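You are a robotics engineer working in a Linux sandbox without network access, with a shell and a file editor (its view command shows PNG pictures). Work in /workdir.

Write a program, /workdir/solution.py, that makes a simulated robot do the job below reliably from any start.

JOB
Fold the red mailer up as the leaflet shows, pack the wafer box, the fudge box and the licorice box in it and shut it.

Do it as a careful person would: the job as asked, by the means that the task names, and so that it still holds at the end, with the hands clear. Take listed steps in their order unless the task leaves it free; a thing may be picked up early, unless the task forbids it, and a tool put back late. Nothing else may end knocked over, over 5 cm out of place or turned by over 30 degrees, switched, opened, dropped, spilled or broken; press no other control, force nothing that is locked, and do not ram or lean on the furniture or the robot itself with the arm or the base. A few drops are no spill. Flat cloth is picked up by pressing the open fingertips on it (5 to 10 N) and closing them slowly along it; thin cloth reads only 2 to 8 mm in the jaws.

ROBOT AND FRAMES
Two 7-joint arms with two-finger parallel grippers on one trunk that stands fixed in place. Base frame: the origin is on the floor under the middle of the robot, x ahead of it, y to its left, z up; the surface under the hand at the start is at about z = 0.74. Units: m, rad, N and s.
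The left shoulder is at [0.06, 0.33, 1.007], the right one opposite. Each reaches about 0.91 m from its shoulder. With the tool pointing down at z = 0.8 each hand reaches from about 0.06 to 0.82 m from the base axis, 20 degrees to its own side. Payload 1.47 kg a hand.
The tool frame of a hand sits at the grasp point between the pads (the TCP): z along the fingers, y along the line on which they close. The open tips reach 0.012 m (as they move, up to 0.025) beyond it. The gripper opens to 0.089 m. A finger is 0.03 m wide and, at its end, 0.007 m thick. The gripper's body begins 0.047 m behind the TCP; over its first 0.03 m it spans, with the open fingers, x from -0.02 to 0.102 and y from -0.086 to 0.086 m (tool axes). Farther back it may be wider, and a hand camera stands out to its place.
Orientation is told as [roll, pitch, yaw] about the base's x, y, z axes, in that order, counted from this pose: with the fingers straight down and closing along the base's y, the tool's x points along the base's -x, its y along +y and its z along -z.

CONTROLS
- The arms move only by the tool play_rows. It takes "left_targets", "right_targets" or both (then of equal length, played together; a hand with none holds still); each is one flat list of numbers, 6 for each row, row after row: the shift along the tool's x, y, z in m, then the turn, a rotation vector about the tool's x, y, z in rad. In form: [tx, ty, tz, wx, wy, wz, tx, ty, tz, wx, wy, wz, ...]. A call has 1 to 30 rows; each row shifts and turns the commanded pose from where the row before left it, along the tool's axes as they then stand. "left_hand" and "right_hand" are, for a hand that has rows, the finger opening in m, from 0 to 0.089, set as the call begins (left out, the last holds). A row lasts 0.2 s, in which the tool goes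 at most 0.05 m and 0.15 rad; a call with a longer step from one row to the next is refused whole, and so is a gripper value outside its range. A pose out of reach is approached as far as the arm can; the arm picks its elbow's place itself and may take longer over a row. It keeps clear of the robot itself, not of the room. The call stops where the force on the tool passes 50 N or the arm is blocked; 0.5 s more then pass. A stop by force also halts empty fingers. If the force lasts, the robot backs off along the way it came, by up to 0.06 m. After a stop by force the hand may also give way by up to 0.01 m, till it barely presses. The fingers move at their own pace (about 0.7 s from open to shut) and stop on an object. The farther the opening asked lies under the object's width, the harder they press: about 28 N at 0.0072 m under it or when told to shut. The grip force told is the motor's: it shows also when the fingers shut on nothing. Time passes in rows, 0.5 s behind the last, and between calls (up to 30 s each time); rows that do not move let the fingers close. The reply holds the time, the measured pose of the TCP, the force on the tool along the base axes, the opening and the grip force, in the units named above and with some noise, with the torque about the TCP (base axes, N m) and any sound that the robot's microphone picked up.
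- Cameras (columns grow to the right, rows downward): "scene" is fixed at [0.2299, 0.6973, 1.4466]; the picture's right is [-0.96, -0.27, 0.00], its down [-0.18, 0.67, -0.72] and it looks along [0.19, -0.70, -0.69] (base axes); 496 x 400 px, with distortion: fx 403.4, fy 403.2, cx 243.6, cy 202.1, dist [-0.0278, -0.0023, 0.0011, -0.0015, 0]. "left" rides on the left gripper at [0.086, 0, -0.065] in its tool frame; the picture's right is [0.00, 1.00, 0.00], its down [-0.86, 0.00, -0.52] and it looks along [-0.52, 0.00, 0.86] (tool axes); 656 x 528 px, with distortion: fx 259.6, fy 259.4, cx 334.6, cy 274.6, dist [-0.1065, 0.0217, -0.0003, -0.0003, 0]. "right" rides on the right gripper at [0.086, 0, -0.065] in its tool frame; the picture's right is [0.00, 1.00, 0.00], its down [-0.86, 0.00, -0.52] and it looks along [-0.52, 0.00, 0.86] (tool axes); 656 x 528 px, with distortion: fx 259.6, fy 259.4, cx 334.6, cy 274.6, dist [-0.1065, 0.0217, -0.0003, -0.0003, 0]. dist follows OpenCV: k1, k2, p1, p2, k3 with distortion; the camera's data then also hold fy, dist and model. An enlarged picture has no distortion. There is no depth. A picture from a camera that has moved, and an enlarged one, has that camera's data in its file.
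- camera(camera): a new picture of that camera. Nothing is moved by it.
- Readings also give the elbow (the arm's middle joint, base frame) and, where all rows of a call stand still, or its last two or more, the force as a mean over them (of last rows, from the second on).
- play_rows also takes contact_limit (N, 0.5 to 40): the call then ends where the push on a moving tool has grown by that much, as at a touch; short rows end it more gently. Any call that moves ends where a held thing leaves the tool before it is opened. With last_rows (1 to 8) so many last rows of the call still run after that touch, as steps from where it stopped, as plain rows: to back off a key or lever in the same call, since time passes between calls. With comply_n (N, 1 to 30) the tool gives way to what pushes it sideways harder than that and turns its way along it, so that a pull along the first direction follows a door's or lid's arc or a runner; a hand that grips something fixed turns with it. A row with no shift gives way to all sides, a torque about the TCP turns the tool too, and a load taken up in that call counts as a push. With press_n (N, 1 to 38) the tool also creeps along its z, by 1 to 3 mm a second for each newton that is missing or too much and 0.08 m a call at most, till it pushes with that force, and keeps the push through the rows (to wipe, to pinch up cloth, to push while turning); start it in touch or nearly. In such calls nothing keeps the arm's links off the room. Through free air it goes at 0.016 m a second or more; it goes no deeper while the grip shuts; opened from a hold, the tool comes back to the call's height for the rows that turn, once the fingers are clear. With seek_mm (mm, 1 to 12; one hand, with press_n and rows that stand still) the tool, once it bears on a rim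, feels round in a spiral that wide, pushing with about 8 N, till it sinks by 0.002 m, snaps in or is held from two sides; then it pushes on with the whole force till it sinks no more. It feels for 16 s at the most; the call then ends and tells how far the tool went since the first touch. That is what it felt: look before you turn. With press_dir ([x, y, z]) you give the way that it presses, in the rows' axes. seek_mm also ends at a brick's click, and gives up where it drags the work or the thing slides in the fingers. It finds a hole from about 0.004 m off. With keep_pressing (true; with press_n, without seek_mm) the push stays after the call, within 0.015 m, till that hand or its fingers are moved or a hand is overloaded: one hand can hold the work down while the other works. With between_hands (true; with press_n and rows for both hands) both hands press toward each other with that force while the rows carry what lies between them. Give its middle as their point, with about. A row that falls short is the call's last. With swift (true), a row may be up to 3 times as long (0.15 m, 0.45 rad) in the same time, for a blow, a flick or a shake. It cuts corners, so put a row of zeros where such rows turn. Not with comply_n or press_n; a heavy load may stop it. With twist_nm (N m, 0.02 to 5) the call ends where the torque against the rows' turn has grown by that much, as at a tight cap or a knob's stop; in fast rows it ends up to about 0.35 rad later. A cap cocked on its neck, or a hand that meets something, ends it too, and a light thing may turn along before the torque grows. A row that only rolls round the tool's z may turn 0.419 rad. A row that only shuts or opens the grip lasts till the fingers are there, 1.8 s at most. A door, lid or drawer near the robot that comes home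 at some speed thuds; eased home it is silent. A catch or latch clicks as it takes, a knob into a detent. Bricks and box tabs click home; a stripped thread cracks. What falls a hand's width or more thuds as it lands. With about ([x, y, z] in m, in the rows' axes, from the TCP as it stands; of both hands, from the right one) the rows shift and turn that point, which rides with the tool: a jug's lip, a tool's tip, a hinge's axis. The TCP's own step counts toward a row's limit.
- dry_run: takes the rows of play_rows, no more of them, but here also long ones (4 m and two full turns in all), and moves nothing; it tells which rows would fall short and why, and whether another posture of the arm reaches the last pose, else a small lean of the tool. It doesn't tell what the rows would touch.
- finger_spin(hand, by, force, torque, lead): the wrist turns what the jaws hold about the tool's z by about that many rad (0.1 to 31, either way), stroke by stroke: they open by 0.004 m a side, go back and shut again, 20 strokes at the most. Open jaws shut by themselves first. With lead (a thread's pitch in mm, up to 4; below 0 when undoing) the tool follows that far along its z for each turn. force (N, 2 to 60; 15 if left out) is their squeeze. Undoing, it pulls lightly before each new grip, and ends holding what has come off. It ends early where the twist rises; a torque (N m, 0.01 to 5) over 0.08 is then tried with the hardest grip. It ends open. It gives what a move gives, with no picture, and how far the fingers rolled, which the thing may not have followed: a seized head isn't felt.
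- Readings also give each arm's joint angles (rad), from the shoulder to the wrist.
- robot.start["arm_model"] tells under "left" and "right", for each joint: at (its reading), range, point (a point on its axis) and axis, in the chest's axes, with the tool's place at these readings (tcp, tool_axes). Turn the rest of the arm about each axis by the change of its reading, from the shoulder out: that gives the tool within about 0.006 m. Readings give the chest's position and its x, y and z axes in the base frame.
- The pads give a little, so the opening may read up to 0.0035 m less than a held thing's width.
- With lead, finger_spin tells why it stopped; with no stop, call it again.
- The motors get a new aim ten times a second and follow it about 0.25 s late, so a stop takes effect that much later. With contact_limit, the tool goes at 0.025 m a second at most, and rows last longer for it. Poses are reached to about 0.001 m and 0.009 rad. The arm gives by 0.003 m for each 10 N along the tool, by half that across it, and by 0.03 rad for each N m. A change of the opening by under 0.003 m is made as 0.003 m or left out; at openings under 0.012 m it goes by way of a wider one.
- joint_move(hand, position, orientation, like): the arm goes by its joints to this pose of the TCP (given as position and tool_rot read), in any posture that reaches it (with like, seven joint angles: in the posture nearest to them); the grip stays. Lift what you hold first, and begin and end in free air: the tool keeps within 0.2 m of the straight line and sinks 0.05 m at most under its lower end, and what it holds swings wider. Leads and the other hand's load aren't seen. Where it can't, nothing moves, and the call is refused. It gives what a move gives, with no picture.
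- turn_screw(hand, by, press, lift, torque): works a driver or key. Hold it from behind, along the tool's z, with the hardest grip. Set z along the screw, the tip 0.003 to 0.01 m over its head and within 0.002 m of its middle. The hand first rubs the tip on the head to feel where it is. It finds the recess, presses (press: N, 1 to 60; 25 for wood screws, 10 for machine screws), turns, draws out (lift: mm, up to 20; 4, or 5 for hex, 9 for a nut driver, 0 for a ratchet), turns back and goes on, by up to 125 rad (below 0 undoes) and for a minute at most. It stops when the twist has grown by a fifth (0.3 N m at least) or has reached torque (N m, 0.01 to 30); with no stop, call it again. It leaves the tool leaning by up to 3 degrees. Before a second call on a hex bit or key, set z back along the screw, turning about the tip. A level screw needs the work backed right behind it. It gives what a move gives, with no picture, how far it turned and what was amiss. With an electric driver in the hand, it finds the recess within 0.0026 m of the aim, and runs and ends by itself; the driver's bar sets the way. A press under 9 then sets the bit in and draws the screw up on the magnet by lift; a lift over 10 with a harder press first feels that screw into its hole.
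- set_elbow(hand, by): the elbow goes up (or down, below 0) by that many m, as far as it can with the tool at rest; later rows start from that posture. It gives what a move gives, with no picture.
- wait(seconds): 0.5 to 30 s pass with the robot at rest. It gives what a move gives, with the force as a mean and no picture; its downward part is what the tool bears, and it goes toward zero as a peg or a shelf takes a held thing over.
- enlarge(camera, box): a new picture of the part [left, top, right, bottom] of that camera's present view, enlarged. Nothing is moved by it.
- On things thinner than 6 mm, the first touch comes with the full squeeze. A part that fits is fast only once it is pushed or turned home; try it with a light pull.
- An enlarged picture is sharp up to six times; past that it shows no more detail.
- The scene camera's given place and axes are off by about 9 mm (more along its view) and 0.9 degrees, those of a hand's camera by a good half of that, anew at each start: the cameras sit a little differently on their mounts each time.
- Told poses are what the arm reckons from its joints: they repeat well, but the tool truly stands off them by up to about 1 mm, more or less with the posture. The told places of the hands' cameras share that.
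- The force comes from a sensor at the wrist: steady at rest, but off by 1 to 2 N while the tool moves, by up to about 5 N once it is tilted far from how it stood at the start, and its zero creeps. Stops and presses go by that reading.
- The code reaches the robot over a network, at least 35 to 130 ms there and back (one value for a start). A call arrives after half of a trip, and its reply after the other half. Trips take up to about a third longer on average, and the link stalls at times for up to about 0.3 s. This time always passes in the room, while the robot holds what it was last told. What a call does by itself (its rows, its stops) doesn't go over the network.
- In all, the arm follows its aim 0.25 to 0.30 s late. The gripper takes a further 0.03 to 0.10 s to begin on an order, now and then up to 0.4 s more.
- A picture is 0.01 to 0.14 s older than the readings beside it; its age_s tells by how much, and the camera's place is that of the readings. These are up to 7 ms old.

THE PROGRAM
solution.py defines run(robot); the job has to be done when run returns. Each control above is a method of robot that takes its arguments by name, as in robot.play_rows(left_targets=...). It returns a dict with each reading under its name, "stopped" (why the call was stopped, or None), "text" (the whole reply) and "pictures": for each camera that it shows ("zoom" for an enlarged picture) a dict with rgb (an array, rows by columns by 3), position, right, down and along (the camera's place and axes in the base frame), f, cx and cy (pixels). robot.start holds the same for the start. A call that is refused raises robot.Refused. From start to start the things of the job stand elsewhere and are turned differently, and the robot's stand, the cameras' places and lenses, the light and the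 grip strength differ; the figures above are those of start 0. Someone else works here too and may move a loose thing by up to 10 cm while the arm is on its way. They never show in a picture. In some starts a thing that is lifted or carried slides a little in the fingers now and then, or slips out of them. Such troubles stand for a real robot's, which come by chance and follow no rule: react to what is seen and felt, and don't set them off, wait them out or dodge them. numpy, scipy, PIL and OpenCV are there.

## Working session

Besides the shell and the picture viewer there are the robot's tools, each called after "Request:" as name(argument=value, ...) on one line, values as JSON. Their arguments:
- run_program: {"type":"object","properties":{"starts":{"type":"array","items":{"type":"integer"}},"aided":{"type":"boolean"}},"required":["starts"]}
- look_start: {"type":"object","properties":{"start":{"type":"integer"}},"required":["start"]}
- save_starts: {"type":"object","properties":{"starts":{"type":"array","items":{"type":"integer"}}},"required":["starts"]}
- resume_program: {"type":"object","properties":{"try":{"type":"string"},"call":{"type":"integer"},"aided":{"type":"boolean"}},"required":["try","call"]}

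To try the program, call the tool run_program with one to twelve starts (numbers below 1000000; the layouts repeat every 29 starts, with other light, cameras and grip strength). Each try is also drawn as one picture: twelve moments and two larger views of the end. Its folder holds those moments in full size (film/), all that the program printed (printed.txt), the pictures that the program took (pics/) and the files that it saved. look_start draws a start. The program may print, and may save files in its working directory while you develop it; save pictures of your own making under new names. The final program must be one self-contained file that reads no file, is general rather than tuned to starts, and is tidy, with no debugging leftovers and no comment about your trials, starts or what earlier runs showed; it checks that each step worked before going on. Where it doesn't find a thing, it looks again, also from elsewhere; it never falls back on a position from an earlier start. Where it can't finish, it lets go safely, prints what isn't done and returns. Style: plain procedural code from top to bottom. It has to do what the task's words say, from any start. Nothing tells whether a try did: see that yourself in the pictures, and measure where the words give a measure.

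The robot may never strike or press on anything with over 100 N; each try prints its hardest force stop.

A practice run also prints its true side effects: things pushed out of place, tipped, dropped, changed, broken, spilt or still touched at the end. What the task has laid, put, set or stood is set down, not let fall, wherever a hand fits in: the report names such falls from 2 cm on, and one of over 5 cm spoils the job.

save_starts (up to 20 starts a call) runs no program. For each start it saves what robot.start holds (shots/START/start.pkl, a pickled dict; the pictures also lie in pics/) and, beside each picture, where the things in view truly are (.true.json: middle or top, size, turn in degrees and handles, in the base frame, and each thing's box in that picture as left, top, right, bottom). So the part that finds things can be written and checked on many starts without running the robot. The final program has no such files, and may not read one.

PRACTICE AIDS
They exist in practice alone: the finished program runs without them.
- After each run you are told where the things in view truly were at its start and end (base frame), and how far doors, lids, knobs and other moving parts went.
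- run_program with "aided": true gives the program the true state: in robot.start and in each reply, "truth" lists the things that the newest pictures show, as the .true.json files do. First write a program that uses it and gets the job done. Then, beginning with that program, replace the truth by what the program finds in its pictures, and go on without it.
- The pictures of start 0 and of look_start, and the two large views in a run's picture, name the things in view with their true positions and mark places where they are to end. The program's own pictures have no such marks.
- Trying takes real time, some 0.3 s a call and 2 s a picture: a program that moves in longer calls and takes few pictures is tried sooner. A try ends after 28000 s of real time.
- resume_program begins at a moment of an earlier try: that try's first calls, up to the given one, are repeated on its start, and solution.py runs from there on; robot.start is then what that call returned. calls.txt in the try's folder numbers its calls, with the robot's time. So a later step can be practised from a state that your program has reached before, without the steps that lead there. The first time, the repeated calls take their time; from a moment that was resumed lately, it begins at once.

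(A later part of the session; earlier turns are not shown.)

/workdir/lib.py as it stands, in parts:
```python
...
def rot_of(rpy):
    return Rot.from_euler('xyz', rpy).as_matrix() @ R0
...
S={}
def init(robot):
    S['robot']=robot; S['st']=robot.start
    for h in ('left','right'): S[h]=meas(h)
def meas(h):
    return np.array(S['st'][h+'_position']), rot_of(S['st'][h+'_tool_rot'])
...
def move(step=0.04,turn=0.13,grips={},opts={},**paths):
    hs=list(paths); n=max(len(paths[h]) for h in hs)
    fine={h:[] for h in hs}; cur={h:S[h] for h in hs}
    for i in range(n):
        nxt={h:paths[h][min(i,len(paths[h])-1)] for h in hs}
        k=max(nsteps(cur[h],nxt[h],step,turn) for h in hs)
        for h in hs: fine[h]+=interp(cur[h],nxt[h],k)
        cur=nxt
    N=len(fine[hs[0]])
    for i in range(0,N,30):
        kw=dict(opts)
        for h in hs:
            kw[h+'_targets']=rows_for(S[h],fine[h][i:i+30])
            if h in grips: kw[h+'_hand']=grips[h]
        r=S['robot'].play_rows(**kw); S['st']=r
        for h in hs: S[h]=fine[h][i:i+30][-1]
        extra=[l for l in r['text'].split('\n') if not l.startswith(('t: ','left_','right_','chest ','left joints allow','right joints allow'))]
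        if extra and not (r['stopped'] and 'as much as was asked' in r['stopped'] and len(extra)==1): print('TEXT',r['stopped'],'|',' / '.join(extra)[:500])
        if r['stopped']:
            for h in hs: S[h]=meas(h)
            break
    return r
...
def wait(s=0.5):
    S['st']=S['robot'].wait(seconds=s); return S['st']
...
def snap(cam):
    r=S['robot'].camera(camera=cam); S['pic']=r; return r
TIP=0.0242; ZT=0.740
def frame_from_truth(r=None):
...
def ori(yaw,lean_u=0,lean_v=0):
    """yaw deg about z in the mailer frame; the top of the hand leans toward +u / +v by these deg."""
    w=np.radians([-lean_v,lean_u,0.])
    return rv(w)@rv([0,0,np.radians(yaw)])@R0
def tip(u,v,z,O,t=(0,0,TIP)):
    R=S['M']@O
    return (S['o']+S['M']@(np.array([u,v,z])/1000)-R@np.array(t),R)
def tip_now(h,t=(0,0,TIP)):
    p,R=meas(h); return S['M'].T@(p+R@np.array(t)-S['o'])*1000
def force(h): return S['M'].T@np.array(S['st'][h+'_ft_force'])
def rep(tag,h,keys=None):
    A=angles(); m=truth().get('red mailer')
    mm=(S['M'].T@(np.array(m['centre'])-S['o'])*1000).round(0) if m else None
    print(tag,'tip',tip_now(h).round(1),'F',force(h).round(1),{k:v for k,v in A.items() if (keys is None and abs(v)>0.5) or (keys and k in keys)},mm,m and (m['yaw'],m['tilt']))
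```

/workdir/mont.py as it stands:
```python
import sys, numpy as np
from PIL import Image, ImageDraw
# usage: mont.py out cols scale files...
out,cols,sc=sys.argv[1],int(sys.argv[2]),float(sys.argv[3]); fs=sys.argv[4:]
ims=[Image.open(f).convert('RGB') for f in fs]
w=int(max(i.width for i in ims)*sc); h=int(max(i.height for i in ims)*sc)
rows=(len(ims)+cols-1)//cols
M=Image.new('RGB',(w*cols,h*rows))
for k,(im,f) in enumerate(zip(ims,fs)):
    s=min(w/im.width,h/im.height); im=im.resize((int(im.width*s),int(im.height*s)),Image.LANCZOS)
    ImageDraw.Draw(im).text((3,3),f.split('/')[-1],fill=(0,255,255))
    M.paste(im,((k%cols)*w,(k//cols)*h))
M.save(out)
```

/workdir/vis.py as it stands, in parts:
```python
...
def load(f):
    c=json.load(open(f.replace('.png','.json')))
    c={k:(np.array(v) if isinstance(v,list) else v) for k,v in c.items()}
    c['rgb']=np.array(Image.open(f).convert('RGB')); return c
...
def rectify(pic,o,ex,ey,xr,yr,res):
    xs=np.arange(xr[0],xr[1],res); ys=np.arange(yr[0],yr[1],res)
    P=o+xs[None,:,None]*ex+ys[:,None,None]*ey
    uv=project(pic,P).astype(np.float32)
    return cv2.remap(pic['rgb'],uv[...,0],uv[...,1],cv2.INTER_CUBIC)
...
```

```bash
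cd /workdir
python3 - <<'EOF'
s=open('/workdir/lib.py').read()
s=s.replace("""        if r['stopped']:
            for h""","""        for h in hs:
            if np.linalg.norm(meas(h)[0]-S[h][0])>0.012 and not r['stopped']: print('SHORT',h,(meas(h)[0]-S[h][0])*1000, [k for k in r if 'short' in k])
        if r['stopped']:
            for h""")
s+='''
def turn_to(h,yaw_deg,p=None):
    """spin about the vertical to an unwrapped base yaw"""
    y0=S.setdefault('yaw'+h,0.0); y1=np.radians(yaw_deg); n=int(max(1,np.ceil(abs(y1-y0)/0.4)))
    p0=S[h][0]; p=p0 if p is None else p
    move(**{h:[(p0+(p-p0)*(i+1)/n,rot_of([0,0,y0+(y1-y0)*(i+1)/n])) for i in range(n)]}); S['yaw'+h]=y1
'''
open('/workdir/lib.py','w').write(s)
EOF
cat lib.py > solution.py; cat >> solution.py <<'EOF'
def run(robot):
    init(robot); frame_from_truth()
    OL=ori(180,10,0); OR=ori(0,-2,0); C=(-0.0154,0,TIP); TL=(0,0,0.0205)
    turn_to('left',180)
    move(left=[tip(35,0,120,OL,TL),tip(35,0,14,OL,TL)],grips=dict(left=0.065,right=0))
    move(left=[tip(35,0,0,OL,TL)],step=0.002,opts=dict(contact_limit=3)); rep('hold','left')
    move(left=[(S['left'][0]-[0,0,0.006],S['left'][1])]); rep('hold','left')
    V=-25
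    move(right=[tip(-125,-160,100,OR,C),tip(-125,V,40,OR,C),tip(-120,V,10,OR,C)],grips=dict(right=0))
    move(right=[tip(-120,V,-3,OR,C)],step=0.002,opts=dict(contact_limit=2)); rep('table','right')
    z=tip_now('right',C)[2]+0.7
    move(right=[tip(-120,V,z,OR,C)]); snap('scene')
    for u in (-116,-115,-114,-113,-112.5):
        move(right=[tip(u,V,z,OR,C)],step=0.002); rep('edge','right')
    L=112.5-51.5
    for a in (2,4,6,10,15,20,30,40):
        r=np.radians(a)
        move(right=[tip(-51.5-L*np.cos(r),V,z+L*np.sin(r),OR,C)],step=0.003); rep('lift %d'%a,'right')
    snap('scene')
    p=tip_now('right'); move(right=[tip(p[0]-30,V,p[2],OR)],step=0.01); rep('rel','right')
    for k in range(3): wait(3); rep('wait','right')
    snap('scene')
EOF
```

```text
(no output)
```

Request:
run_program(starts=[4], aided=true)

```text
start 4: the program ran to its end; ended at 47 s after 28 calls; force stops 0; side effects: treat box is still touched; picture: runs/012_start4/film.png
truly, at the start (base frame, m): red mailer middle [0.41, 0.077, 0.741], turned -91.0 degrees; wafer box middle [0.384, -0.244, 0.758], turned 83.0 degrees; red mailer inside top [0.414, 0.077, 0.743], turned -91.0 degrees; fudge box middle [0.469, -0.247, 0.759], turned 88.0 degrees; licorice box middle [0.554, -0.25, 0.758], turned 93.0 degrees; red mailer back wall middle [0.493, 0.075, 0.741], turned to -0.0 degrees (shut 90.0, open 0.0); treat board middle [0.469, -0.247, 0.744], turned 88.0 degrees; red mailer left back ear middle [0.495, 0.187, 0.741], turned to 0.0 degrees (shut 90.0, open 0.0); red mailer left outer wall middle [0.413, 0.202, 0.741], turned to -0.0 degrees (shut 90.0, open 0.0); red mailer lid middle [0.575, 0.073, 0.741], turned to -0.0 degrees (shut 90.0,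 open 0.0); red mailer front wall middle [0.328, 0.079, 0.741], turned to 0.0 degrees (shut 90.0, open 0.0); red mailer right back ear middle [0.489, -0.038, 0.741], turned to 0.0 degrees (shut 90.0, open 0.0); red mailer right outer wall middle [0.407, -0.048, 0.741], turned to -0.0 degrees (shut 90.0, open 0.0); red mailer left wall top middle [0.414, 0.237, 0.741], turned to -0.0 degrees (shut 90.0, open 0.0); red mailer left lid wing middle [0.577, 0.178, 0.741], turned to 0.0 degrees (shut 90.0, open 0.0); red mailer left front ear middle [0.331, 0.191, 0.741], turned to -0.0 degrees (shut 90.0, open 0.0)
truly, at the end (base frame, m): red mailer middle [0.411, 0.076, 0.742], turned -91.0 degrees; wafer box middle [0.384, -0.244, 0.758], turned 83.0 degrees; red mailer inside top [0.415, 0.076, 0.743], turned -91.0 degrees; fudge box middle [0.469, -0.247, 0.759], turned 88.0 degrees; licorice box middle [0.554, -0.25, 0.758], turned 93.0 degrees; red mailer back wall middle [0.494, 0.074, 0.741], turned to 0.0 degrees (shut 90.0, open 0.0); red mailer right back ear middle [0.49, -0.038, 0.742], turned to 0.0 degrees (shut 90.0, open 0.0); red mailer front wall middle [0.329, 0.078, 0.742], turned to -0.0 degrees (shut 90.0, open 0.0); red mailer left back ear middle [0.496, 0.187, 0.742], turned to 0.0 degrees (shut 90.0, open 0.0); red mailer lid middle [0.576, 0.072, 0.741], turned to -0.0 degrees (shut 90.0, open 0.0); red mailer right outer wall middle [0.408, -0.049, 0.742], turned to 0.0 degrees (shut 90.0, open 0.0); red mailer left outer wall middle [0.414, 0.201, 0.742], turned to 0.0 degrees (shut 90.0, open 0.0); red mailer right wall top middle [0.407, -0.083, 0.742], turned to -0.0 degrees (shut 90.0, open 0.0); red mailer right front ear middle [0.327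, -0.034, 0.742], turned to 0.0 degrees (shut 90.0, open 0.0); red mailer right lid wing middle [0.573, -0.033, 0.742], turned to 0.0 degrees (shut 90.0, open 0.0); red mailer left front ear middle [0.333, 0.191, 0.742], turned to 0.0 degrees (shut 90.0, open 0.0)
truly, parts that move: red mailer back wall turns from 90 (shut) to 0 (open) degrees: -0 at the start, -0 to -0 on the way, 0 at the end; red mailer left back ear turns from 90 (shut) to 0 (open) degrees: 0 at the start, 0 to 0 on the way, 0 at the end; red mailer left outer wall turns from 90 (shut) to 0 (open) degrees: -0 at the start, -0 to -0 on the way, 0 at the end; red mailer lid turns from 90 (shut) to 0 (open) degrees: -0 at the start, -0 to -0 on the way, -0 at the end; red mailer front wall turns from 90 (shut) to 0 (open) degrees: 0 at the start, 0 to 0 on the way, -0 at the end; red mailer right back ear turns from 90 (shut) to 0 (open) degrees: 0 at the start, 0 to 0 on the way, 0 at the end; red mailer right outer wall turns from 90 (shut) to 0 (open) degrees: -0 at the start, -0 to -0 on the way, 0 at the end; red mailer left wall top turns from 90 (shut) to 0 (open) degrees: -0 at the start, -0 to -0 on the way, -0 at the end
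 F [-0.2  0.3  0.4] {} [0. 0. 2.] (-91.0, 0)
hold tip [34.4 -0.8  0.7] F [-4.6  1.6 11.3] {} [1. 0. 2.] (-91.0, 0)
TEXT None | right hand out of reach, approached as far as the arm can: row 8 (row 8: the arm would meet the robot's body; short by 0.009 m and 0.0 rad)
SHORT right [  16.5011 -164.009   111.4522] []
SHORT right [  17.2011 -164.409   112.0522] []
table tip [-114.4 -188.9  108.5] F [ 0.1  0.2 -0.2] {} [1. 0. 2.] (-91.0, 0)
SHORT right [  17.0011 -164.509   112.4115] []
SHORT right [  17.0022 -163.8121  112.0115] []
edge tip [-110.6 -188.3  221.1] F [-0.2 -0.  -0.2] {} [1. 0. 2.] (-91.0, 0)
SHORT right [  17.4025 -163.7879  112.3115] []
edge tip [-109.2 -188.3  221.4] F [-0.   0.3 -0.4] {} [ 1. -1.  2.] (-91.0, 0)
SHORT right [  17.1028 -163.4636  112.3115] []
edge tip [-108.5 -187.9  221.4] F [0.1 0.1 0. ] {} [ 1. -1.  2.] (-91.0, 0)
SHORT right [  17.1031 -164.4394  112.3115] []
edge tip [-107.5 -188.9  221.4] F [-0.   0.1 -0.3] {} [ 1. -1.  2.] (-91.0, 0)
SHORT right [  17.7033 -163.9273  112.5115] []
edge tip [-106.4 -188.4  221.6] F [-0.2 -0.   0. ] {} [ 1. -1.  2.] (-91.0, 0)
SHORT right [  17.1661 -164.0264  111.3826] []
lift 2 tip [-106.9 -188.5  222.6] F [-0.1 -0.   0.1] {} [ 1. -1.  2.] (-91.0, 0)
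SHORT right [  17.5547 -163.8237  111.5564] []
lift 4 tip [-106.4 -188.3  224.9] F [-0.1 -0.1 -0.1] {} [ 1. -1.  2.] (-91.0, 0)
SHORT right [  16.8692 -163.9192  112.3353] []
lift 6 tip [-106.9 -188.4  227.8] F [ 0.1  0.  -0.2] {} [ 1. -1.  2.] (-91.0, 0)
SHORT right [  17.7768 -163.3048  111.619 ] []
lift 10 tip [-105.4 -187.8  231.3] F [-0.2 -0.1  0. ] {} [ 1. -1.  2.] (-91.0, 0)
SHORT right [  16.9253 -163.6769  112.0236] []
lift 15 tip [-105.1 -188.1  236.9] F [ 0.  -0.2 -0.1] {} [ 1. -1.  2.] (-91.0, 0)
SHORT right [  17.7256 -163.7381  112.0483] []
lift 20 tip [-102.7 -188.2  242. ] F [ 0.   0.  -0.2] {} [ 1. -1.  2.] (-91.0, 0)
SHORT right [  17.6332 -164.3292  112.0115] []
lift 30 tip [ -98.3 -188.8  251.6] F [-0.2  0.1 -0.2] {} [ 1. -1.  2.] (-91.0, 0)
SHORT right [  17.7362 -163.8814  111.7015] []
lift 40 tip [ -92.1 -188.4  260. ] F [-0.   0.1 -0.1] {} [ 1. -1.  2.] (-91.0, 0)
SHORT right [  18.1467 -164.2877  112.2065] []
rel tip [-100.2 -188.7  372.2] F [-0.3 -0.1  0. ] {} [ 1. -1.  2.] (-91.0, 0)
wait tip [-100.2 -188.7  371.9] F [-0.1 -0.2 -0.1] {} [ 1. -1.  2.] (-91.0, 0)
wait tip [-100.2 -188.7  371.9] F [-0.1 -0.2  0.1] {} [ 1. -1.  2.] (-91.0, 0)
wait tip [-100.2 -188.7  371.9] F [-0.1 -0.2 -0.3] {} [ 1. -1.  2.] (-91.0, 0)
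```

```bash
cd /workdir; ls runs/012_start4/film/; python3 mont.py tmp/m.png 3 1.2 runs/012_start4/film/11*.png shots/7/pics/000_scene.png shots/23/pics/000_scene.png; cat > kin.py <<'EOF'
import numpy as np, pickle
from scipy.spatial.transform import Rotation as Rot
AM=pickle.load(open('/workdir/shots/0/start.pkl','rb'))['arm_model']
def rod(a,t):
    K=np.array([[0,-a[2],a[1]],[a[2],0,-a[0]],[-a[1],a[0],0]]); return np.eye(3)+np.sin(t)*K+(1-np.cos(t))*K@K
def fk_model(h,q,am=AM):
    m=am[h]; R=np.eye(3); t=np.zeros(3); pts=[]; ax=[]; fr=[]
    for i in range(7):
        a=np.array(m['axis'][i]); a/=np.linalg.norm(a); p=np.array(m['point'][i])
        pts.append(R@p+t); ax.append(R@a)
        Q=rod(a,q[i]-m['at'][i]); t=t+R@(p-Q@p); R=R@Q
    off=np.array([0,0,1.007])
    return np.array(pts)+off,np.array(ax),R@np.array(m['tcp'])+t+off,R@np.array(m['tool_axes']).T
EOF
python3 - <<'EOF'
from kin import *
np.set_printoptions(precision=4,suppress=True)
for h in ('left','right'):
    P,A,p,R=fk_model(h,np.zeros(7)); print(h); print(np.c_[P,A]); print(p); print(R)
EOF
```

```text
00_0s.png
01_7s.png
02_12s.png
03_17s.png
04_19s.png
05_24s.png
06_29s.png
07_32s.png
08_39s.png
09_46s.png
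10_47s.png
11_47s.png
left
[[ 0.06    0.33    1.007   0.      0.     -1.    ]
 [ 0.06    0.33    1.007  -0.0001  1.      0.    ]
 [ 0.0601  0.33    1.3    -0.      0.     -1.    ]
 [ 0.1125  0.33    1.3    -0.0001  1.      0.    ]
 [ 0.0351  0.33    1.6424 -0.      0.     -1.    ]
 [ 0.0351  0.33    1.6424  0.      1.      0.    ]
 [-0.041   0.33    1.7395  0.      0.0001 -1.    ]]
[-0.041   0.33    1.8893]
[[-1.     -0.     -0.    ]
 [ 0.     -1.     -0.0001]
 [-0.     -0.0001  1.    ]]
right
[[ 0.06   -0.33    1.007   0.      0.      1.    ]
 [ 0.06   -0.33    1.007  -0.      1.      0.    ]
 [ 0.06   -0.33    1.3    -0.      0.0001  1.    ]
 [ 0.1125 -0.33    1.3     0.0001  1.      0.    ]
 [ 0.035  -0.33    1.6425  0.0001 -0.      1.    ]
 [ 0.035  -0.33    1.6425  0.0001  1.      0.    ]
 [-0.041  -0.33    1.7395  0.0001 -0.      1.    ]]
[-0.041  -0.3299  1.8893]
[[-1.     -0.0001  0.0001]
 [ 0.0001 -1.     -0.    ]
 [ 0.0001 -0.      1.    ]]
```

View /workdir/tmp/m.png

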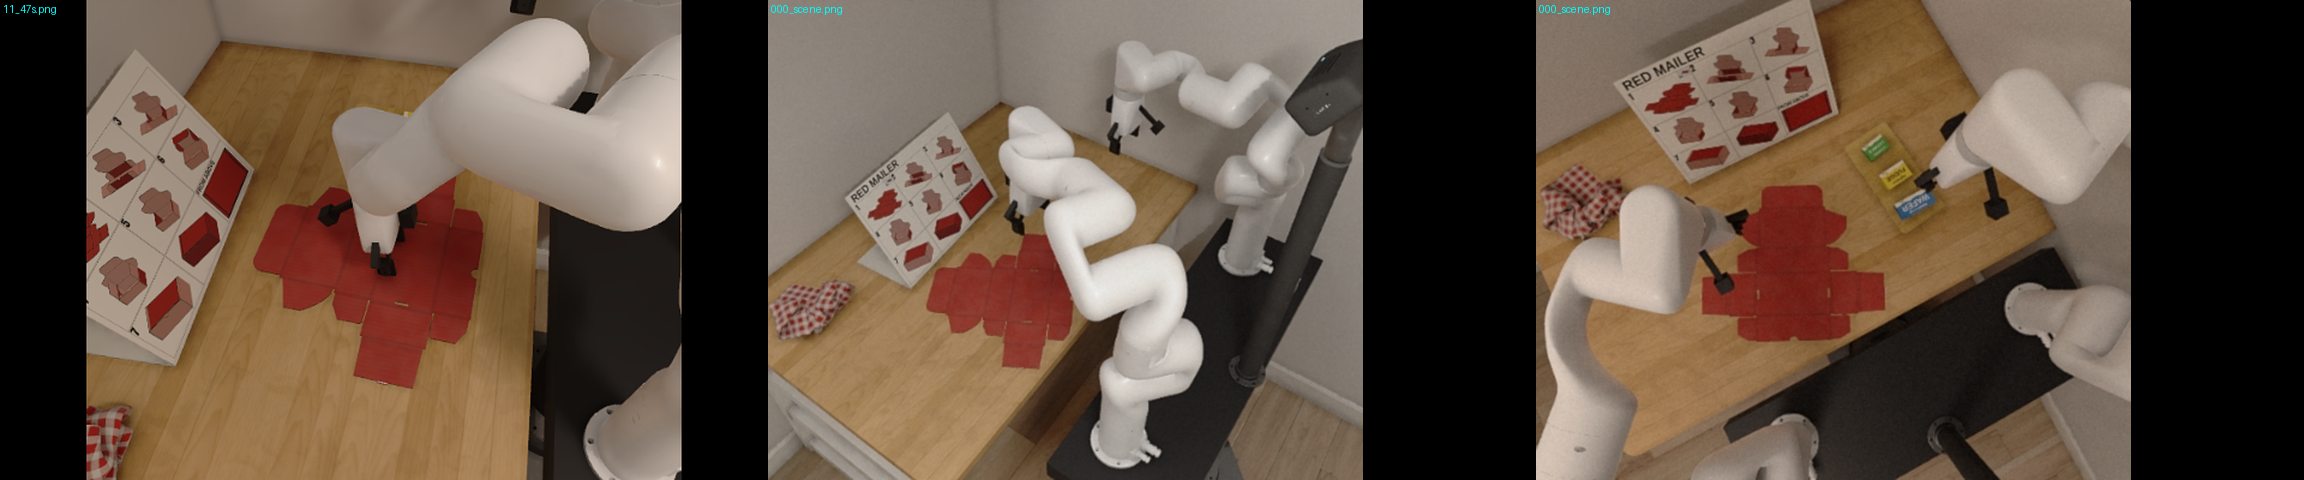

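```bash
cd /workdir
python3 - <<'EOF'
s=open('/workdir/lib.py').read()
s=s.replace("""print('SHORT',h,(meas(h)[0]-S[h][0])*1000, [k for k in r if 'short' in k])""","""raise RuntimeError('SHORT %s %s %s'%(h,(meas(h)[0]-S[h][0])*1000,r[h+'_joint angles']))""")
open('/workdir/lib.py','w').write(s)
EOF
cat lib.py > solution.py; cat >> solution.py <<'EOF'
def run(robot):
    init(robot); frame_from_truth()
    OL=ori(90,0,15); OR=ori(-90,0,-2); C=(0.0154,0,TIP); TL=(0,0,0.0205)
    OL=ori(0,0,0)
    turn_to('right',-90)
    move(left=[tip(0,50,120,OL,TL),tip(0,50,14,OL,TL)],grips=dict(left=0.065,right=0))
    move(left=[tip(0,50,0,OL,TL)],step=0.002,opts=dict(contact_limit=3)); rep('hold','left')
    move(left=[(S['left'][0]-[0,0,0.006],S['left'][1])]); rep('hold','left')
    U=25
    move(right=[tip(U,-232,100,OR,C),tip(U,-232,10,OR,C)],grips=dict(right=0))
    move(right=[tip(U,-232,-3,OR,C)],step=0.002,opts=dict(contact_limit=2)); rep('table','right')
    z=tip_now('right',C)[2]+0.7
    move(right=[tip(U,-232,z,OR,C)]); snap('scene')
    for v in (-226,-224,-223,-222,-221):
        move(right=[tip(U,v,z,OR,C)],step=0.002); rep('edge','right')
    L=221-163.2
    for a in (2,4,6,10,15,20,30,40):
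        r=np.radians(a)
        move(right=[tip(U,-163.2-L*np.cos(r),z+L*np.sin(r),OR,C)],step=0.003); rep('lift %d'%a,'right')
    snap('scene')
    p=tip_now('right'); move(right=[tip(U,p[1]-40,p[2],OR)],step=0.01); rep('rel','right')
    for k in range(3): wait(3); rep('wait','right')
    snap('scene')
EOF
```

```text
(no output)
```

Request:
run_program(starts=[6], aided=true)

```text
start 6: the program ran to its end; ended at 42 s after 27 calls; force stops 0; side effects: treat box is still touched; picture: runs/013_start6/film.png
truly, at the start (base frame, m): red mailer middle [0.56, 0.141, 0.741], turned -94.0 degrees; wafer box middle [0.802, -0.266, 0.758], turned -129.0 degrees; red mailer inside top [0.564, 0.14, 0.743], turned -94.0 degrees; fudge box middle [0.732, -0.218, 0.759], turned -124.0 degrees; licorice box middle [0.662, -0.17, 0.758], turned -119.0 degrees; red mailer front wall middle [0.478, 0.147, 0.741], turned to 0.0 degrees (shut 90.0, open 0.0); red mailer right front ear middle [0.47, 0.034, 0.741], turned to -0.0 degrees (shut 90.0, open 0.0); red mailer left front ear middle [0.487, 0.259, 0.741], turned to -0.0 degrees (shut 90.0, open 0.0); red mailer right outer wall middle [0.551, 0.016, 0.741], turned to -0.0 degrees (shut 90.0, open 0.0); red mailer left outer wall middle [0.569, 0.265, 0.741], turned to -0.0 degrees (shut 90.0, open 0.0); red mailer right wall top middle [0.548, -0.019, 0.741], turned to -0.0 degrees (shut 90.0, open 0.0); red mailer back wall middle [0.643, 0.135, 0.741], turned to -0.0 degrees (shut 90.0, open 0.0); red mailer left wall top middle [0.572, 0.3, 0.741], turned to -0.0 degrees (shut 90.0, open 0.0); red mailer right inner wall middle [0.546, -0.053, 0.741], turned to -0.0 degrees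 (shut 90.0, open 0.0); red mailer right back ear middle [0.633, 0.022, 0.741], turned to 0.0 degrees (shut 90.0, open 0.0); red mailer left back ear middle [0.65, 0.247, 0.741], turned to 0.0 degrees (shut 90.0, open 0.0)
truly, at the end (base frame, m): red mailer middle [0.561, 0.144, 0.741], turned -94.0 degrees; wafer box middle [0.802, -0.266, 0.758], turned -129.0 degrees; red mailer inside top [0.565, 0.144, 0.743], turned -94.0 degrees; fudge box middle [0.732, -0.218, 0.759], turned -124.0 degrees; licorice box middle [0.662, -0.17, 0.758], turned -119.0 degrees; red mailer left outer wall middle [0.57, 0.269, 0.742], turned to 0.0 degrees (shut 90.0, open 0.0); red mailer right inner wall middle [0.546, -0.049, 0.743], turned to 0.0 degrees (shut 90.0, open 0.0); red mailer front wall middle [0.478, 0.15, 0.742], turned to 0.0 degrees (shut 90.0, open 0.0); red mailer back wall middle [0.644, 0.138, 0.741], turned to -0.0 degrees (shut 90.0, open 0.0); red mailer left front ear middle [0.488, 0.262, 0.742], turned to 0.0 degrees (shut 90.0, open 0.0); red mailer left back ear middle [0.651, 0.25, 0.742], turned to 0.0 degrees (shut 90.0, open 0.0); red mailer left wall top middle [0.573, 0.303, 0.742], turned to -0.0 degrees (shut 90.0, open 0.0); red mailer right wall top middle [0.549, -0.015, 0.742], turned to 0.1 degrees (shut 90.0, open 0.0); red mailer left inner wall middle [0.575, 0.337, 0.742], turned to -0.0 degrees (shut 90.0, open 0.0); red mailer right outer wall middle [0.552, 0.019, 0.742], turned to 0.8 degrees (shut 90.0, open 0.0); red mailer lid middle [0.725, 0.132, 0.741], turned to 0.0 degrees (shut 90.0, open 0.0)
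truly, parts that move: red mailer front wall turns from 90 (shut) to 0 (open) degrees: 0 at the start, 0 to 0 on the way, 0 at the end; red mailer right front ear turns from 90 (shut) to 0 (open) degrees: -0 at the start, -0 to -0 on the way, 0 at the end; red mailer left front ear turns from 90 (shut) to 0 (open) degrees: -0 at the start, -0 to -0 on the way, 0 at the end; red mailer right outer wall turns from 90 (shut) to 0 (open) degrees: -0 at the start, -0 to 1 on the way, 0.8 at the end; red mailer left outer wall turns from 90 (shut) to 0 (open) degrees: -0 at the start, -0 to -0 on the way, 0 at the end; red mailer right wall top turns from 90 (shut) to 0 (open) degrees: -0 at the start, -0 to 0.1 on the way, 0.1 at the end; red mailer back wall turns from 90 (shut) to 0 (open) degrees: -0 at the start, -0 to -0 on the way, -0 at the end; red mailer left wall top turns from 90 (shut) to 0 (open) degrees: -0 at the start, -0 to -0 on the way, -0 at the end
frame [0.56  0.141 0.74 ] -4.0
hold tip [ 0.6 49.4 -1.2] F [0.1 0.3 0.7] {} [0. 0. 2.] (-94.0, 0)
hold tip [ 0.7 49.5 -1.8] F [-3.7  0.3 10.3] {} [0. 0. 1.] (-94.0, 0)
table tip [  23.9 -247.4    0.8] F [-0.3 -0.3 -0.3] {} [1. 0. 1.] (-94.0, 0)
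edge tip [  25.4 -241.     0.8] F [-0.2 -0.1 -0.4] {} [1. 0. 1.] (-94.0, 0)
edge tip [  25.5 -239.7    1.1] F [-0.1 -1.1  0. ] {} [1. 0. 1.] (-94.0, 0)
edge tip [  25.6 -238.4    0.9] F [-0.2 -1.7  0.2] {} [1. 1. 1.] (-94.0, 0)
edge tip [  25.8 -237.1    0.8] F [-0.2 -1.8  0.2] {} [1. 2. 1.] (-94.0, 0)
edge tip [  25.4 -236.6    1. ] F [ 0.1 -1.6 -0.1] {} [1. 3. 1.] (-94.0, 0)
lift 2 tip [  25.2 -236.2    3.3] F [ 0.1 -0.8 -0.3] {'right outer wall': 1.0} [1. 3. 1.] (-94.0, 0)
lift 4 tip [  26.  -235.8    5.5] F [-0.2 -0.3 -0.4] {'right outer wall': 0.8} [1. 3. 1.] (-94.0, 0)
lift 6 tip [  26.1 -235.8    7.3] F [-0.2 -0.2 -0.4] {'right outer wall': 0.8} [1. 3. 1.] (-94.0, 0)
lift 10 tip [  25.5 -235.9   11.8] F [-0.1 -0.1 -0.2] {'right outer wall': 0.8} [1. 3. 1.] (-94.0, 0)
lift 15 tip [  25.6 -234.    16.4] F [-0.3 -0.2 -0.1] {'right outer wall': 0.8} [1. 3. 1.] (-94.0, 0)
lift 20 tip [  24.9 -232.7   21. ] F [-0.2 -0.2  0.1] {'right outer wall': 0.8} [1. 3. 1.] (-94.0, 0)
lift 30 tip [  25.4 -228.6   29.9] F [-0.4 -0.1  0.1] {'right outer wall': 0.8} [1. 3. 1.] (-94.0, 0)
lift 40 tip [  25.9 -222.5   37.9] F [-0.1 -0.1 -0.2] {'right outer wall': 0.8} [1. 3. 1.] (-94.0, 0)
rel tip [  25.5 -262.8   37.1] F [-0.2 -0.3  0.1] {'right outer wall': 0.8} [1. 3. 1.] (-94.0, 0)
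wait tip [  25.5 -262.7   37.2] F [-0.5 -0.2  0.2] {'right outer wall': 0.8} [1. 3. 1.] (-94.0, 0)
wait tip [  25.5 -262.7   37.2] F [-0.2 -0.2  0.2] {'right outer wall': 0.8} [1. 3. 1.] (-94.0, 0)
wait tip [  25.5 -262.8   37.2] F [-0.4 -0.1  0.1] {'right outer wall': 0.8} [1. 3. 1.] (-94.0, 0)
```

```bash
cd /workdir; python3 - <<'EOF'
s=open('/workdir/lib.py').read()
s=s.replace("""'F',force(h).round(1),""","""'FL',force('left').round(1),'FR',force('right').round(1),""")
s+='''
def hold(h,n=20):
    r=S['robot'].play_rows(**{h+'_targets':[0.]*6*8},press_n=n,keep_pressing=True); S['st']=r; S[h]=meas(h)
    print('HOLD',[l for l in r['text'].split('\\n') if not l.startswith(('t: ','left_','right_','chest ','left joints allow','right joints allow'))])
'''
open('/workdir/lib.py','w').write(s)
s=open('/workdir/solution.py').read()
e=s[s.index('def run(robot)'):]
e=e.replace("move(left=[(S['left'][0]-[0,0,0.006],S['left'][1])]); rep('hold','left')","hold('left',20); rep('hold','left')").replace('tip(0,50,','tip(0,30,')
open('/workdir/solution.py','w').write(open('/workdir/lib.py').read()+e)
EOF
```

```text
(no output)
```

Request:
run_program(starts=[6], aided=true)

```text
start 6: the program ran to its end; ended at 43 s after 27 calls; force stops 0; side effects: treat box is still touched; picture: runs/014_start6/film.png
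truly, at the start (base frame, m): red mailer middle [0.56, 0.141, 0.741], turned -94.0 degrees; wafer box middle [0.802, -0.266, 0.758], turned -129.0 degrees; red mailer inside top [0.564, 0.14, 0.743], turned -94.0 degrees; fudge box middle [0.732, -0.218, 0.759], turned -124.0 degrees; licorice box middle [0.662, -0.17, 0.758], turned -119.0 degrees; red mailer front wall middle [0.478, 0.147, 0.741], turned to 0.0 degrees (shut 90.0, open 0.0); red mailer right front ear middle [0.47, 0.034, 0.741], turned to -0.0 degrees (shut 90.0, open 0.0); red mailer left front ear middle [0.487, 0.259, 0.741], turned to -0.0 degrees (shut 90.0, open 0.0); red mailer right outer wall middle [0.551, 0.016, 0.741], turned to -0.0 degrees (shut 90.0, open 0.0); red mailer left outer wall middle [0.569, 0.265, 0.741], turned to -0.0 degrees (shut 90.0, open 0.0); red mailer right wall top middle [0.548, -0.019, 0.741], turned to -0.0 degrees (shut 90.0, open 0.0); red mailer back wall middle [0.643, 0.135, 0.741], turned to -0.0 degrees (shut 90.0, open 0.0); red mailer left wall top middle [0.572, 0.3, 0.741], turned to -0.0 degrees (shut 90.0, open 0.0); red mailer right inner wall middle [0.546, -0.053, 0.741], turned to -0.0 degrees (shut 90.0, open 0.0); red mailer right back ear middle [0.633, 0.022, 0.741], turned to 0.0 degrees (shut 90.0, open 0.0); red mailer left back ear middle [0.65, 0.247, 0.741], turned to 0.0 degrees (shut 90.0, open 0.0)
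truly, at the end (base frame, m): red mailer middle [0.563, 0.14, 0.741], turned -94.0 degrees; wafer box middle [0.802, -0.266, 0.758], turned -129.0 degrees; red mailer inside top [0.567, 0.14, 0.743], turned -94.0 degrees; fudge box middle [0.732, -0.218, 0.759], turned -124.0 degrees; licorice box middle [0.662, -0.17, 0.758], turned -119.0 degrees; red mailer front wall middle [0.48, 0.146, 0.742], turned to 0.0 degrees (shut 90.0, open 0.0); red mailer back wall middle [0.645, 0.134, 0.742], turned to 0.0 degrees (shut 90.0, open 0.0); red mailer left outer wall middle [0.572, 0.265, 0.742], turned to 0.0 degrees (shut 90.0, open 0.0); red mailer right inner wall middle [0.548, -0.053, 0.744], turned to 4.7 degrees (shut 90.0, open 0.0); red mailer left front ear middle [0.489, 0.259, 0.742], turned to 0.0 degrees (shut 90.0, open 0.0); red mailer left back ear middle [0.652, 0.247, 0.742], turned to 0.0 degrees (shut 90.0, open 0.0); red mailer right wall top middle [0.551, -0.019, 0.742], turned to 0.5 degrees (shut 90.0, open 0.0); red mailer left wall top middle [0.574, 0.3, 0.742], turned to -0.0 degrees (shut 90.0, open 0.0); red mailer right outer wall middle [0.553, 0.016, 0.741], turned to 0.0 degrees (shut 90.0, open 0.0); red mailer right front ear middle [0.473, 0.034, 0.742], turned to 0.0 degrees (shut 90.0, open 0.0); red mailer right back ear middle [0.636, 0.022, 0.742], turned to 0.0 degrees (shut 90.0, open 0.0)
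truly, parts that move: red mailer front wall turns from 90 (shut) to 0 (open) degrees: 0 at the start, 0 to 0 on the way, 0 at the end; red mailer right front ear turns from 90 (shut) to 0 (open) degrees: -0 at the start, -0 to -0 on the way, 0 at the end; red mailer left front ear turns from 90 (shut) to 0 (open) degrees: -0 at the start, -0 to -0 on the way, 0 at the end; red mailer right outer wall turns from 90 (shut) to 0 (open) degrees: -0 at the start, -0 to 1.9 on the way, 0 at the end; red mailer left outer wall turns from 90 (shut) to 0 (open) degrees: -0 at the start, -0 to -0 on the way, 0 at the end; red mailer right wall top turns from 90 (shut) to 0 (open) degrees: -0 at the start, -0 to 15.2 on the way, 0.5 at the end; red mailer back wall turns from 90 (shut) to 0 (open) degrees: -0 at the start, -0 to -0 on the way, 0 at the end; red mailer left wall top turns from 90 (shut) to 0 (open) degrees: -0 at the start, -0 to -0 on the way, -0 at the end
  0.5  0.9] FR [-0.3 -0.1 -0.2] {} [0. 0. 1.] (-94.0, 0)
HOLD []
hold tip [ 1.8 28.9 -2.8] FL [-8.2  1.8 20.1] FR [-0.2 -0.1 -0.1] {} [ 1. -1.  1.] (-94.0, 0)
table tip [  23.7 -247.4    0.7] FL [-6.   1.4 19.3] FR [-0.1 -0.1 -0.3] {} [ 2. -1.  1.] (-94.0, 0)
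edge tip [  26.1 -241.2    1.4] FL [-6.1  1.5 19.4] FR [-0.3  0.2 -0.4] {} [ 2. -1.  1.] (-94.0, 0)
edge tip [  25.4 -239.8    1.1] FL [-6.   1.3 19.3] FR [-0.1 -0.8  0. ] {} [ 2. -1.  1.] (-94.0, 0)
edge tip [  25.5 -239.8    1.1] FL [-6.   1.4 19.2] FR [-0.5 -3.  -0.1] {} [ 2. -1.  1.] (-94.0, 0)
edge tip [  25.8 -239.7    1.2] FL [-5.6  1.4 19.1] FR [-1.2 -4.9  1. ] {} [ 2. -1.  1.] (-94.0, 0)
edge tip [  25.8 -239.8    1.2] FL [-5.6  1.5 19. ] FR [-0.9 -6.   1. ] {} [ 2. -1.  1.] (-94.0, 0)
lift 2 tip [  26.1 -239.6    2.4] FL [-5.7  1.4 19.2] FR [-0.  -5.4 -0.4] {} [ 2. -1.  1.] (-94.0, 0)
lift 4 tip [  26.1 -239.7    4. ] FL [-5.7  1.5 19.1] FR [ 0.1 -5.1 -0.2] {'right outer wall': 0.8} [ 2. -1.  1.] (-94.0, 0)
lift 6 tip [  26.2 -239.3    6.4] FL [-5.5  1.5 19.1] FR [ 0.2 -4.5 -0.1] {'right inner wall': 1.0, 'right wall top': 1.2, 'right outer wall': 1.1} [ 2. -1.  1.] (-94.0, 0)
lift 10 tip [  26.  -239.4   10. ] FL [-5.6  1.4 19.1] FR [ 0.  -5.  -0.1] {'right inner wall': 2.1, 'right wall top': 2.3, 'right outer wall': 1.7} [ 2. -1.  1.] (-94.0, 0)
lift 15 tip [  26.  -238.5   15. ] FL [-5.5  1.5 19. ] FR [-0.1 -4.8  0. ] {'right inner wall': 4.1, 'right wall top': 4.3, 'right outer wall': 1.8} [ 2. -1.  1.] (-94.0, 0)
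lift 20 tip [  25.9 -237.2   19.8] FL [-5.3  1.4 18.9] FR [-0.3 -5.6  0.6] {'right inner wall': 6.4, 'right wall top': 6.5, 'right outer wall': 1.9} [ 2. -1.  1.] (-94.0, 0)
lift 30 tip [  26.6 -233.2   29.5] FL [-5.2  1.5 18.8] FR [-0.7 -6.2  1. ] {'right inner wall': 12.4, 'right wall top': 12.4, 'right outer wall': 0.6} [ 2. -1.  1.] (-94.0, 0)
lift 40 tip [  26.5 -227.6   38.4] FL [-5.   1.6 18.8] FR [-1.  -6.9  2.6] {'right inner wall': 20.4, 'right wall top': 15.2} [ 2. -1.  1.] (-94.0, 0)
rel tip [  25.3 -268.5   38.1] FL [-5.1  1.5 19. ] FR [-0.1 -0.1  0. ] {'right inner wall': 4.7} [ 2. -1.  1.] (-94.0, 0)
wait tip [  25.5 -268.2   38.2] FL [-5.1  1.4 18.9] FR [-0.2 -0.1 -0.1] {'right inner wall': 4.7} [ 2. -1.  1.] (-94.0, 0)
wait tip [  25.5 -268.2   38.2] FL [-5.   1.5 18.8] FR [-0.1 -0.1 -0.1] {'right inner wall': 4.7} [ 2. -1.  1.] (-94.0, 0)
wait tip [  25.5 -268.2   38.2] FL [-4.9  1.4 18.8] FR [-0.2 -0.1  0. ] {'right inner wall': 4.7} [ 3. -1.  1.] (-94.0, 0)
```

```bash
cd /workdir
cat runs/012_start4/calls.txt | head -12; cat lib.py > solution.py; cat >> solution.py <<'EOF'
def run(robot):
    print(robot.start['text'])
    robot.camera(camera='scene')
EOF
```

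```text
1 6.6 s play_rows
2 7.7 s play_rows
3 9.8 s play_rows
4 11.9 s play_rows
5 12.8 s play_rows
6 15.1 s play_rows
7 17.1 s play_rows
8 18.4 s play_rows
9 18.5 s camera
10 19.6 s play_rows
11 20.6 s play_rows
12 21.5 s play_rows
```

Request:
resume_program(try="012_start4", call=5)

```text
start 4: the program ran to its end; ended at 13 s after 1 calls; force stops 0; side effects: treat box is still touched; picture: runs/015_start4/film.png
truly, at the start (base frame, m): red mailer middle [0.41, 0.077, 0.741], turned -91.0 degrees; wafer box middle [0.384, -0.244, 0.758], turned 83.0 degrees; red mailer inside top [0.414, 0.077, 0.743], turned -91.0 degrees; fudge box middle [0.469, -0.247, 0.759], turned 88.0 degrees; licorice box middle [0.554, -0.25, 0.758], turned 93.0 degrees; red mailer back wall middle [0.493, 0.075, 0.741], turned to -0.0 degrees (shut 90.0, open 0.0); treat board middle [0.469, -0.247, 0.744], turned 88.0 degrees; red mailer left back ear middle [0.495, 0.187, 0.741], turned to 0.0 degrees (shut 90.0, open 0.0); red mailer left outer wall middle [0.413, 0.202, 0.741], turned to -0.0 degrees (shut 90.0, open 0.0); red mailer lid middle [0.575, 0.073, 0.741], turned to -0.0 degrees (shut 90.0, open 0.0); red mailer front wall middle [0.328, 0.079, 0.741], turned to 0.0 degrees (shut 90.0, open 0.0); red mailer right back ear middle [0.489, -0.038, 0.741], turned to 0.0 degrees (shut 90.0, open 0.0); red mailer right outer wall middle [0.407, -0.048, 0.741], turned to -0.0 degrees (shut 90.0, open 0.0); red mailer left wall top middle [0.414, 0.237, 0.741], turned to -0.0 degrees (shut 90.0, open 0.0); red mailer left lid wing middle [0.577, 0.178, 0.741], turned to 0.0 degrees (shut 90.0, open 0.0); red mailer left front ear middle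 [0.331, 0.191, 0.741], turned to -0.0 degrees (shut 90.0, open 0.0)
truly, at the end (base frame, m): red mailer middle [0.411, 0.077, 0.742], turned -91.0 degrees; wafer box middle [0.384, -0.244, 0.758], turned 83.0 degrees; red mailer inside top [0.415, 0.077, 0.743], turned -91.0 degrees; fudge box middle [0.469, -0.247, 0.759], turned 88.0 degrees; licorice box middle [0.554, -0.25, 0.758], turned 93.0 degrees; red mailer back wall middle [0.494, 0.075, 0.741], turned to 0.0 degrees (shut 90.0, open 0.0); red mailer right back ear middle [0.489, -0.038, 0.742], turned to 0.0 degrees (shut 90.0, open 0.0); red mailer front wall middle [0.328, 0.079, 0.742], turned to -0.0 degrees (shut 90.0, open 0.0); red mailer left back ear middle [0.495, 0.187, 0.742], turned to 0.0 degrees (shut 90.0, open 0.0); red mailer lid middle [0.575, 0.073, 0.742], turned to 0.0 degrees (shut 90.0, open 0.0); red mailer right outer wall middle [0.408, -0.048, 0.742], turned to 0.0 degrees (shut 90.0, open 0.0); red mailer left outer wall middle [0.414, 0.202, 0.742], turned to 0.0 degrees (shut 90.0, open 0.0); red mailer right wall top middle [0.407, -0.083, 0.742], turned to -0.0 degrees (shut 90.0, open 0.0); red mailer right front ear middle [0.326, -0.034, 0.742], turned to 0.0 degrees (shut 90.0, open 0.0); red mailer right lid wing middle [0.572, -0.032, 0.742], turned to 0.0 degrees (shut 90.0, open 0.0); red mailer left front ear middle [0.332, 0.191, 0.742], turned to 0.0 degrees (shut 90.0, open 0.0)
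truly, parts that move: red mailer back wall turns from 90 (shut) to 0 (open) degrees: -0 at the start, -0 to -0 on the way, 0 at the end; red mailer left back ear turns from 90 (shut) to 0 (open) degrees: 0 at the start, 0 to 0 on the way, 0 at the end; red mailer left outer wall turns from 90 (shut) to 0 (open) degrees: -0 at the start, -0 to -0 on the way, 0 at the end; red mailer lid turns from 90 (shut) to 0 (open) degrees: -0 at the start, -0 to -0 on the way, 0 at the end; red mailer front wall turns from 90 (shut) to 0 (open) degrees: 0 at the start, 0 to 0 on the way, -0 at the end; red mailer right back ear turns from 90 (shut) to 0 (open) degrees: 0 at the start, 0 to 0 on the way, 0 at the end; red mailer right outer wall turns from 90 (shut) to 0 (open) degrees: -0 at the start, -0 to -0 on the way, 0 at the end; red mailer left wall top turns from 90 (shut) to 0 (open) degrees: -0 at the start, -0 to -0 on the way, -0 at the end
t: 12.8
left_position: [0.4484, 0.075, 0.7642]
left_tool_rot: [-0.004, -0.171, 3.121]
left_ft_force: [-4.6, 1.7, 11.3]
left_wrist_torque: [0.12, -0.09, 0.05]
left_gripper_width: 0.0662
left_gripper_force: 3.0
left_joint angles: [0.414, 0.417, 0.14, 2.115, 0.038, 0.764, 0.496]
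left_elbow: [0.2089, 0.2571, 1.2541]
right_position: [0.447, -0.2903, 1.0263]
right_tool_rot: [0.0, 0.002, 0.002]
right_ft_force: [0.1, 0.1, 0.1]
right_wrist_torque: [-0.01, 0.02, 0.0]
right_gripper_width: 0.0888
right_gripper_force: 0.1
right_joint angles: [-1.122, -0.621, 0.963, 2.147, 0.504, 1.407, 2.791]
right_elbow: [0.0358, -0.18, 1.2632]
left joints allow a turn about the tool's z of: [4.189, -3.142]
chest position: [-0.0001, 0.0002, 1.0072]
chest axes: [[1.0, 0.0, 0.0003], [0.0, 1.0, 0.0], [-0.0003, 0.0, 1.0]]
```

```bash
cd /workdir
python3 - <<'EOF'
from vis import *
ims=[]
for s in range(29):
    xr,yr,res=(-0.7,0.7),(-1.1,-0.0),0.0044
    acc=None
    for c in ('scene',):
        p=load(f'shots/{s}/pics/000_{c}.png')
        im=rectify(p,np.array([0,0,0.741]),np.array([0,-1,0.]),np.array([-1,0,0.]),xr,yr,res)
    for y in (0.33,-0.33):
        c=(int((-y-xr[0])/res),int((-0.06-yr[0])/res)); cv2.circle(im,c,4,(0,255,0),-1); cv2.circle(im,c,int(0.72/res),(0,255,0),1)
    cv2.putText(im,str(s),(3,18),0,0.7,(0,255,255),2); ims.append(im)
ims.append(ims[0]*0)
Image.fromarray(np.vstack([np.hstack(ims[i*6:i*6+6]) for i in range(5)])).save('tmp/m.png')
EOF
```

```text
(no output)
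```

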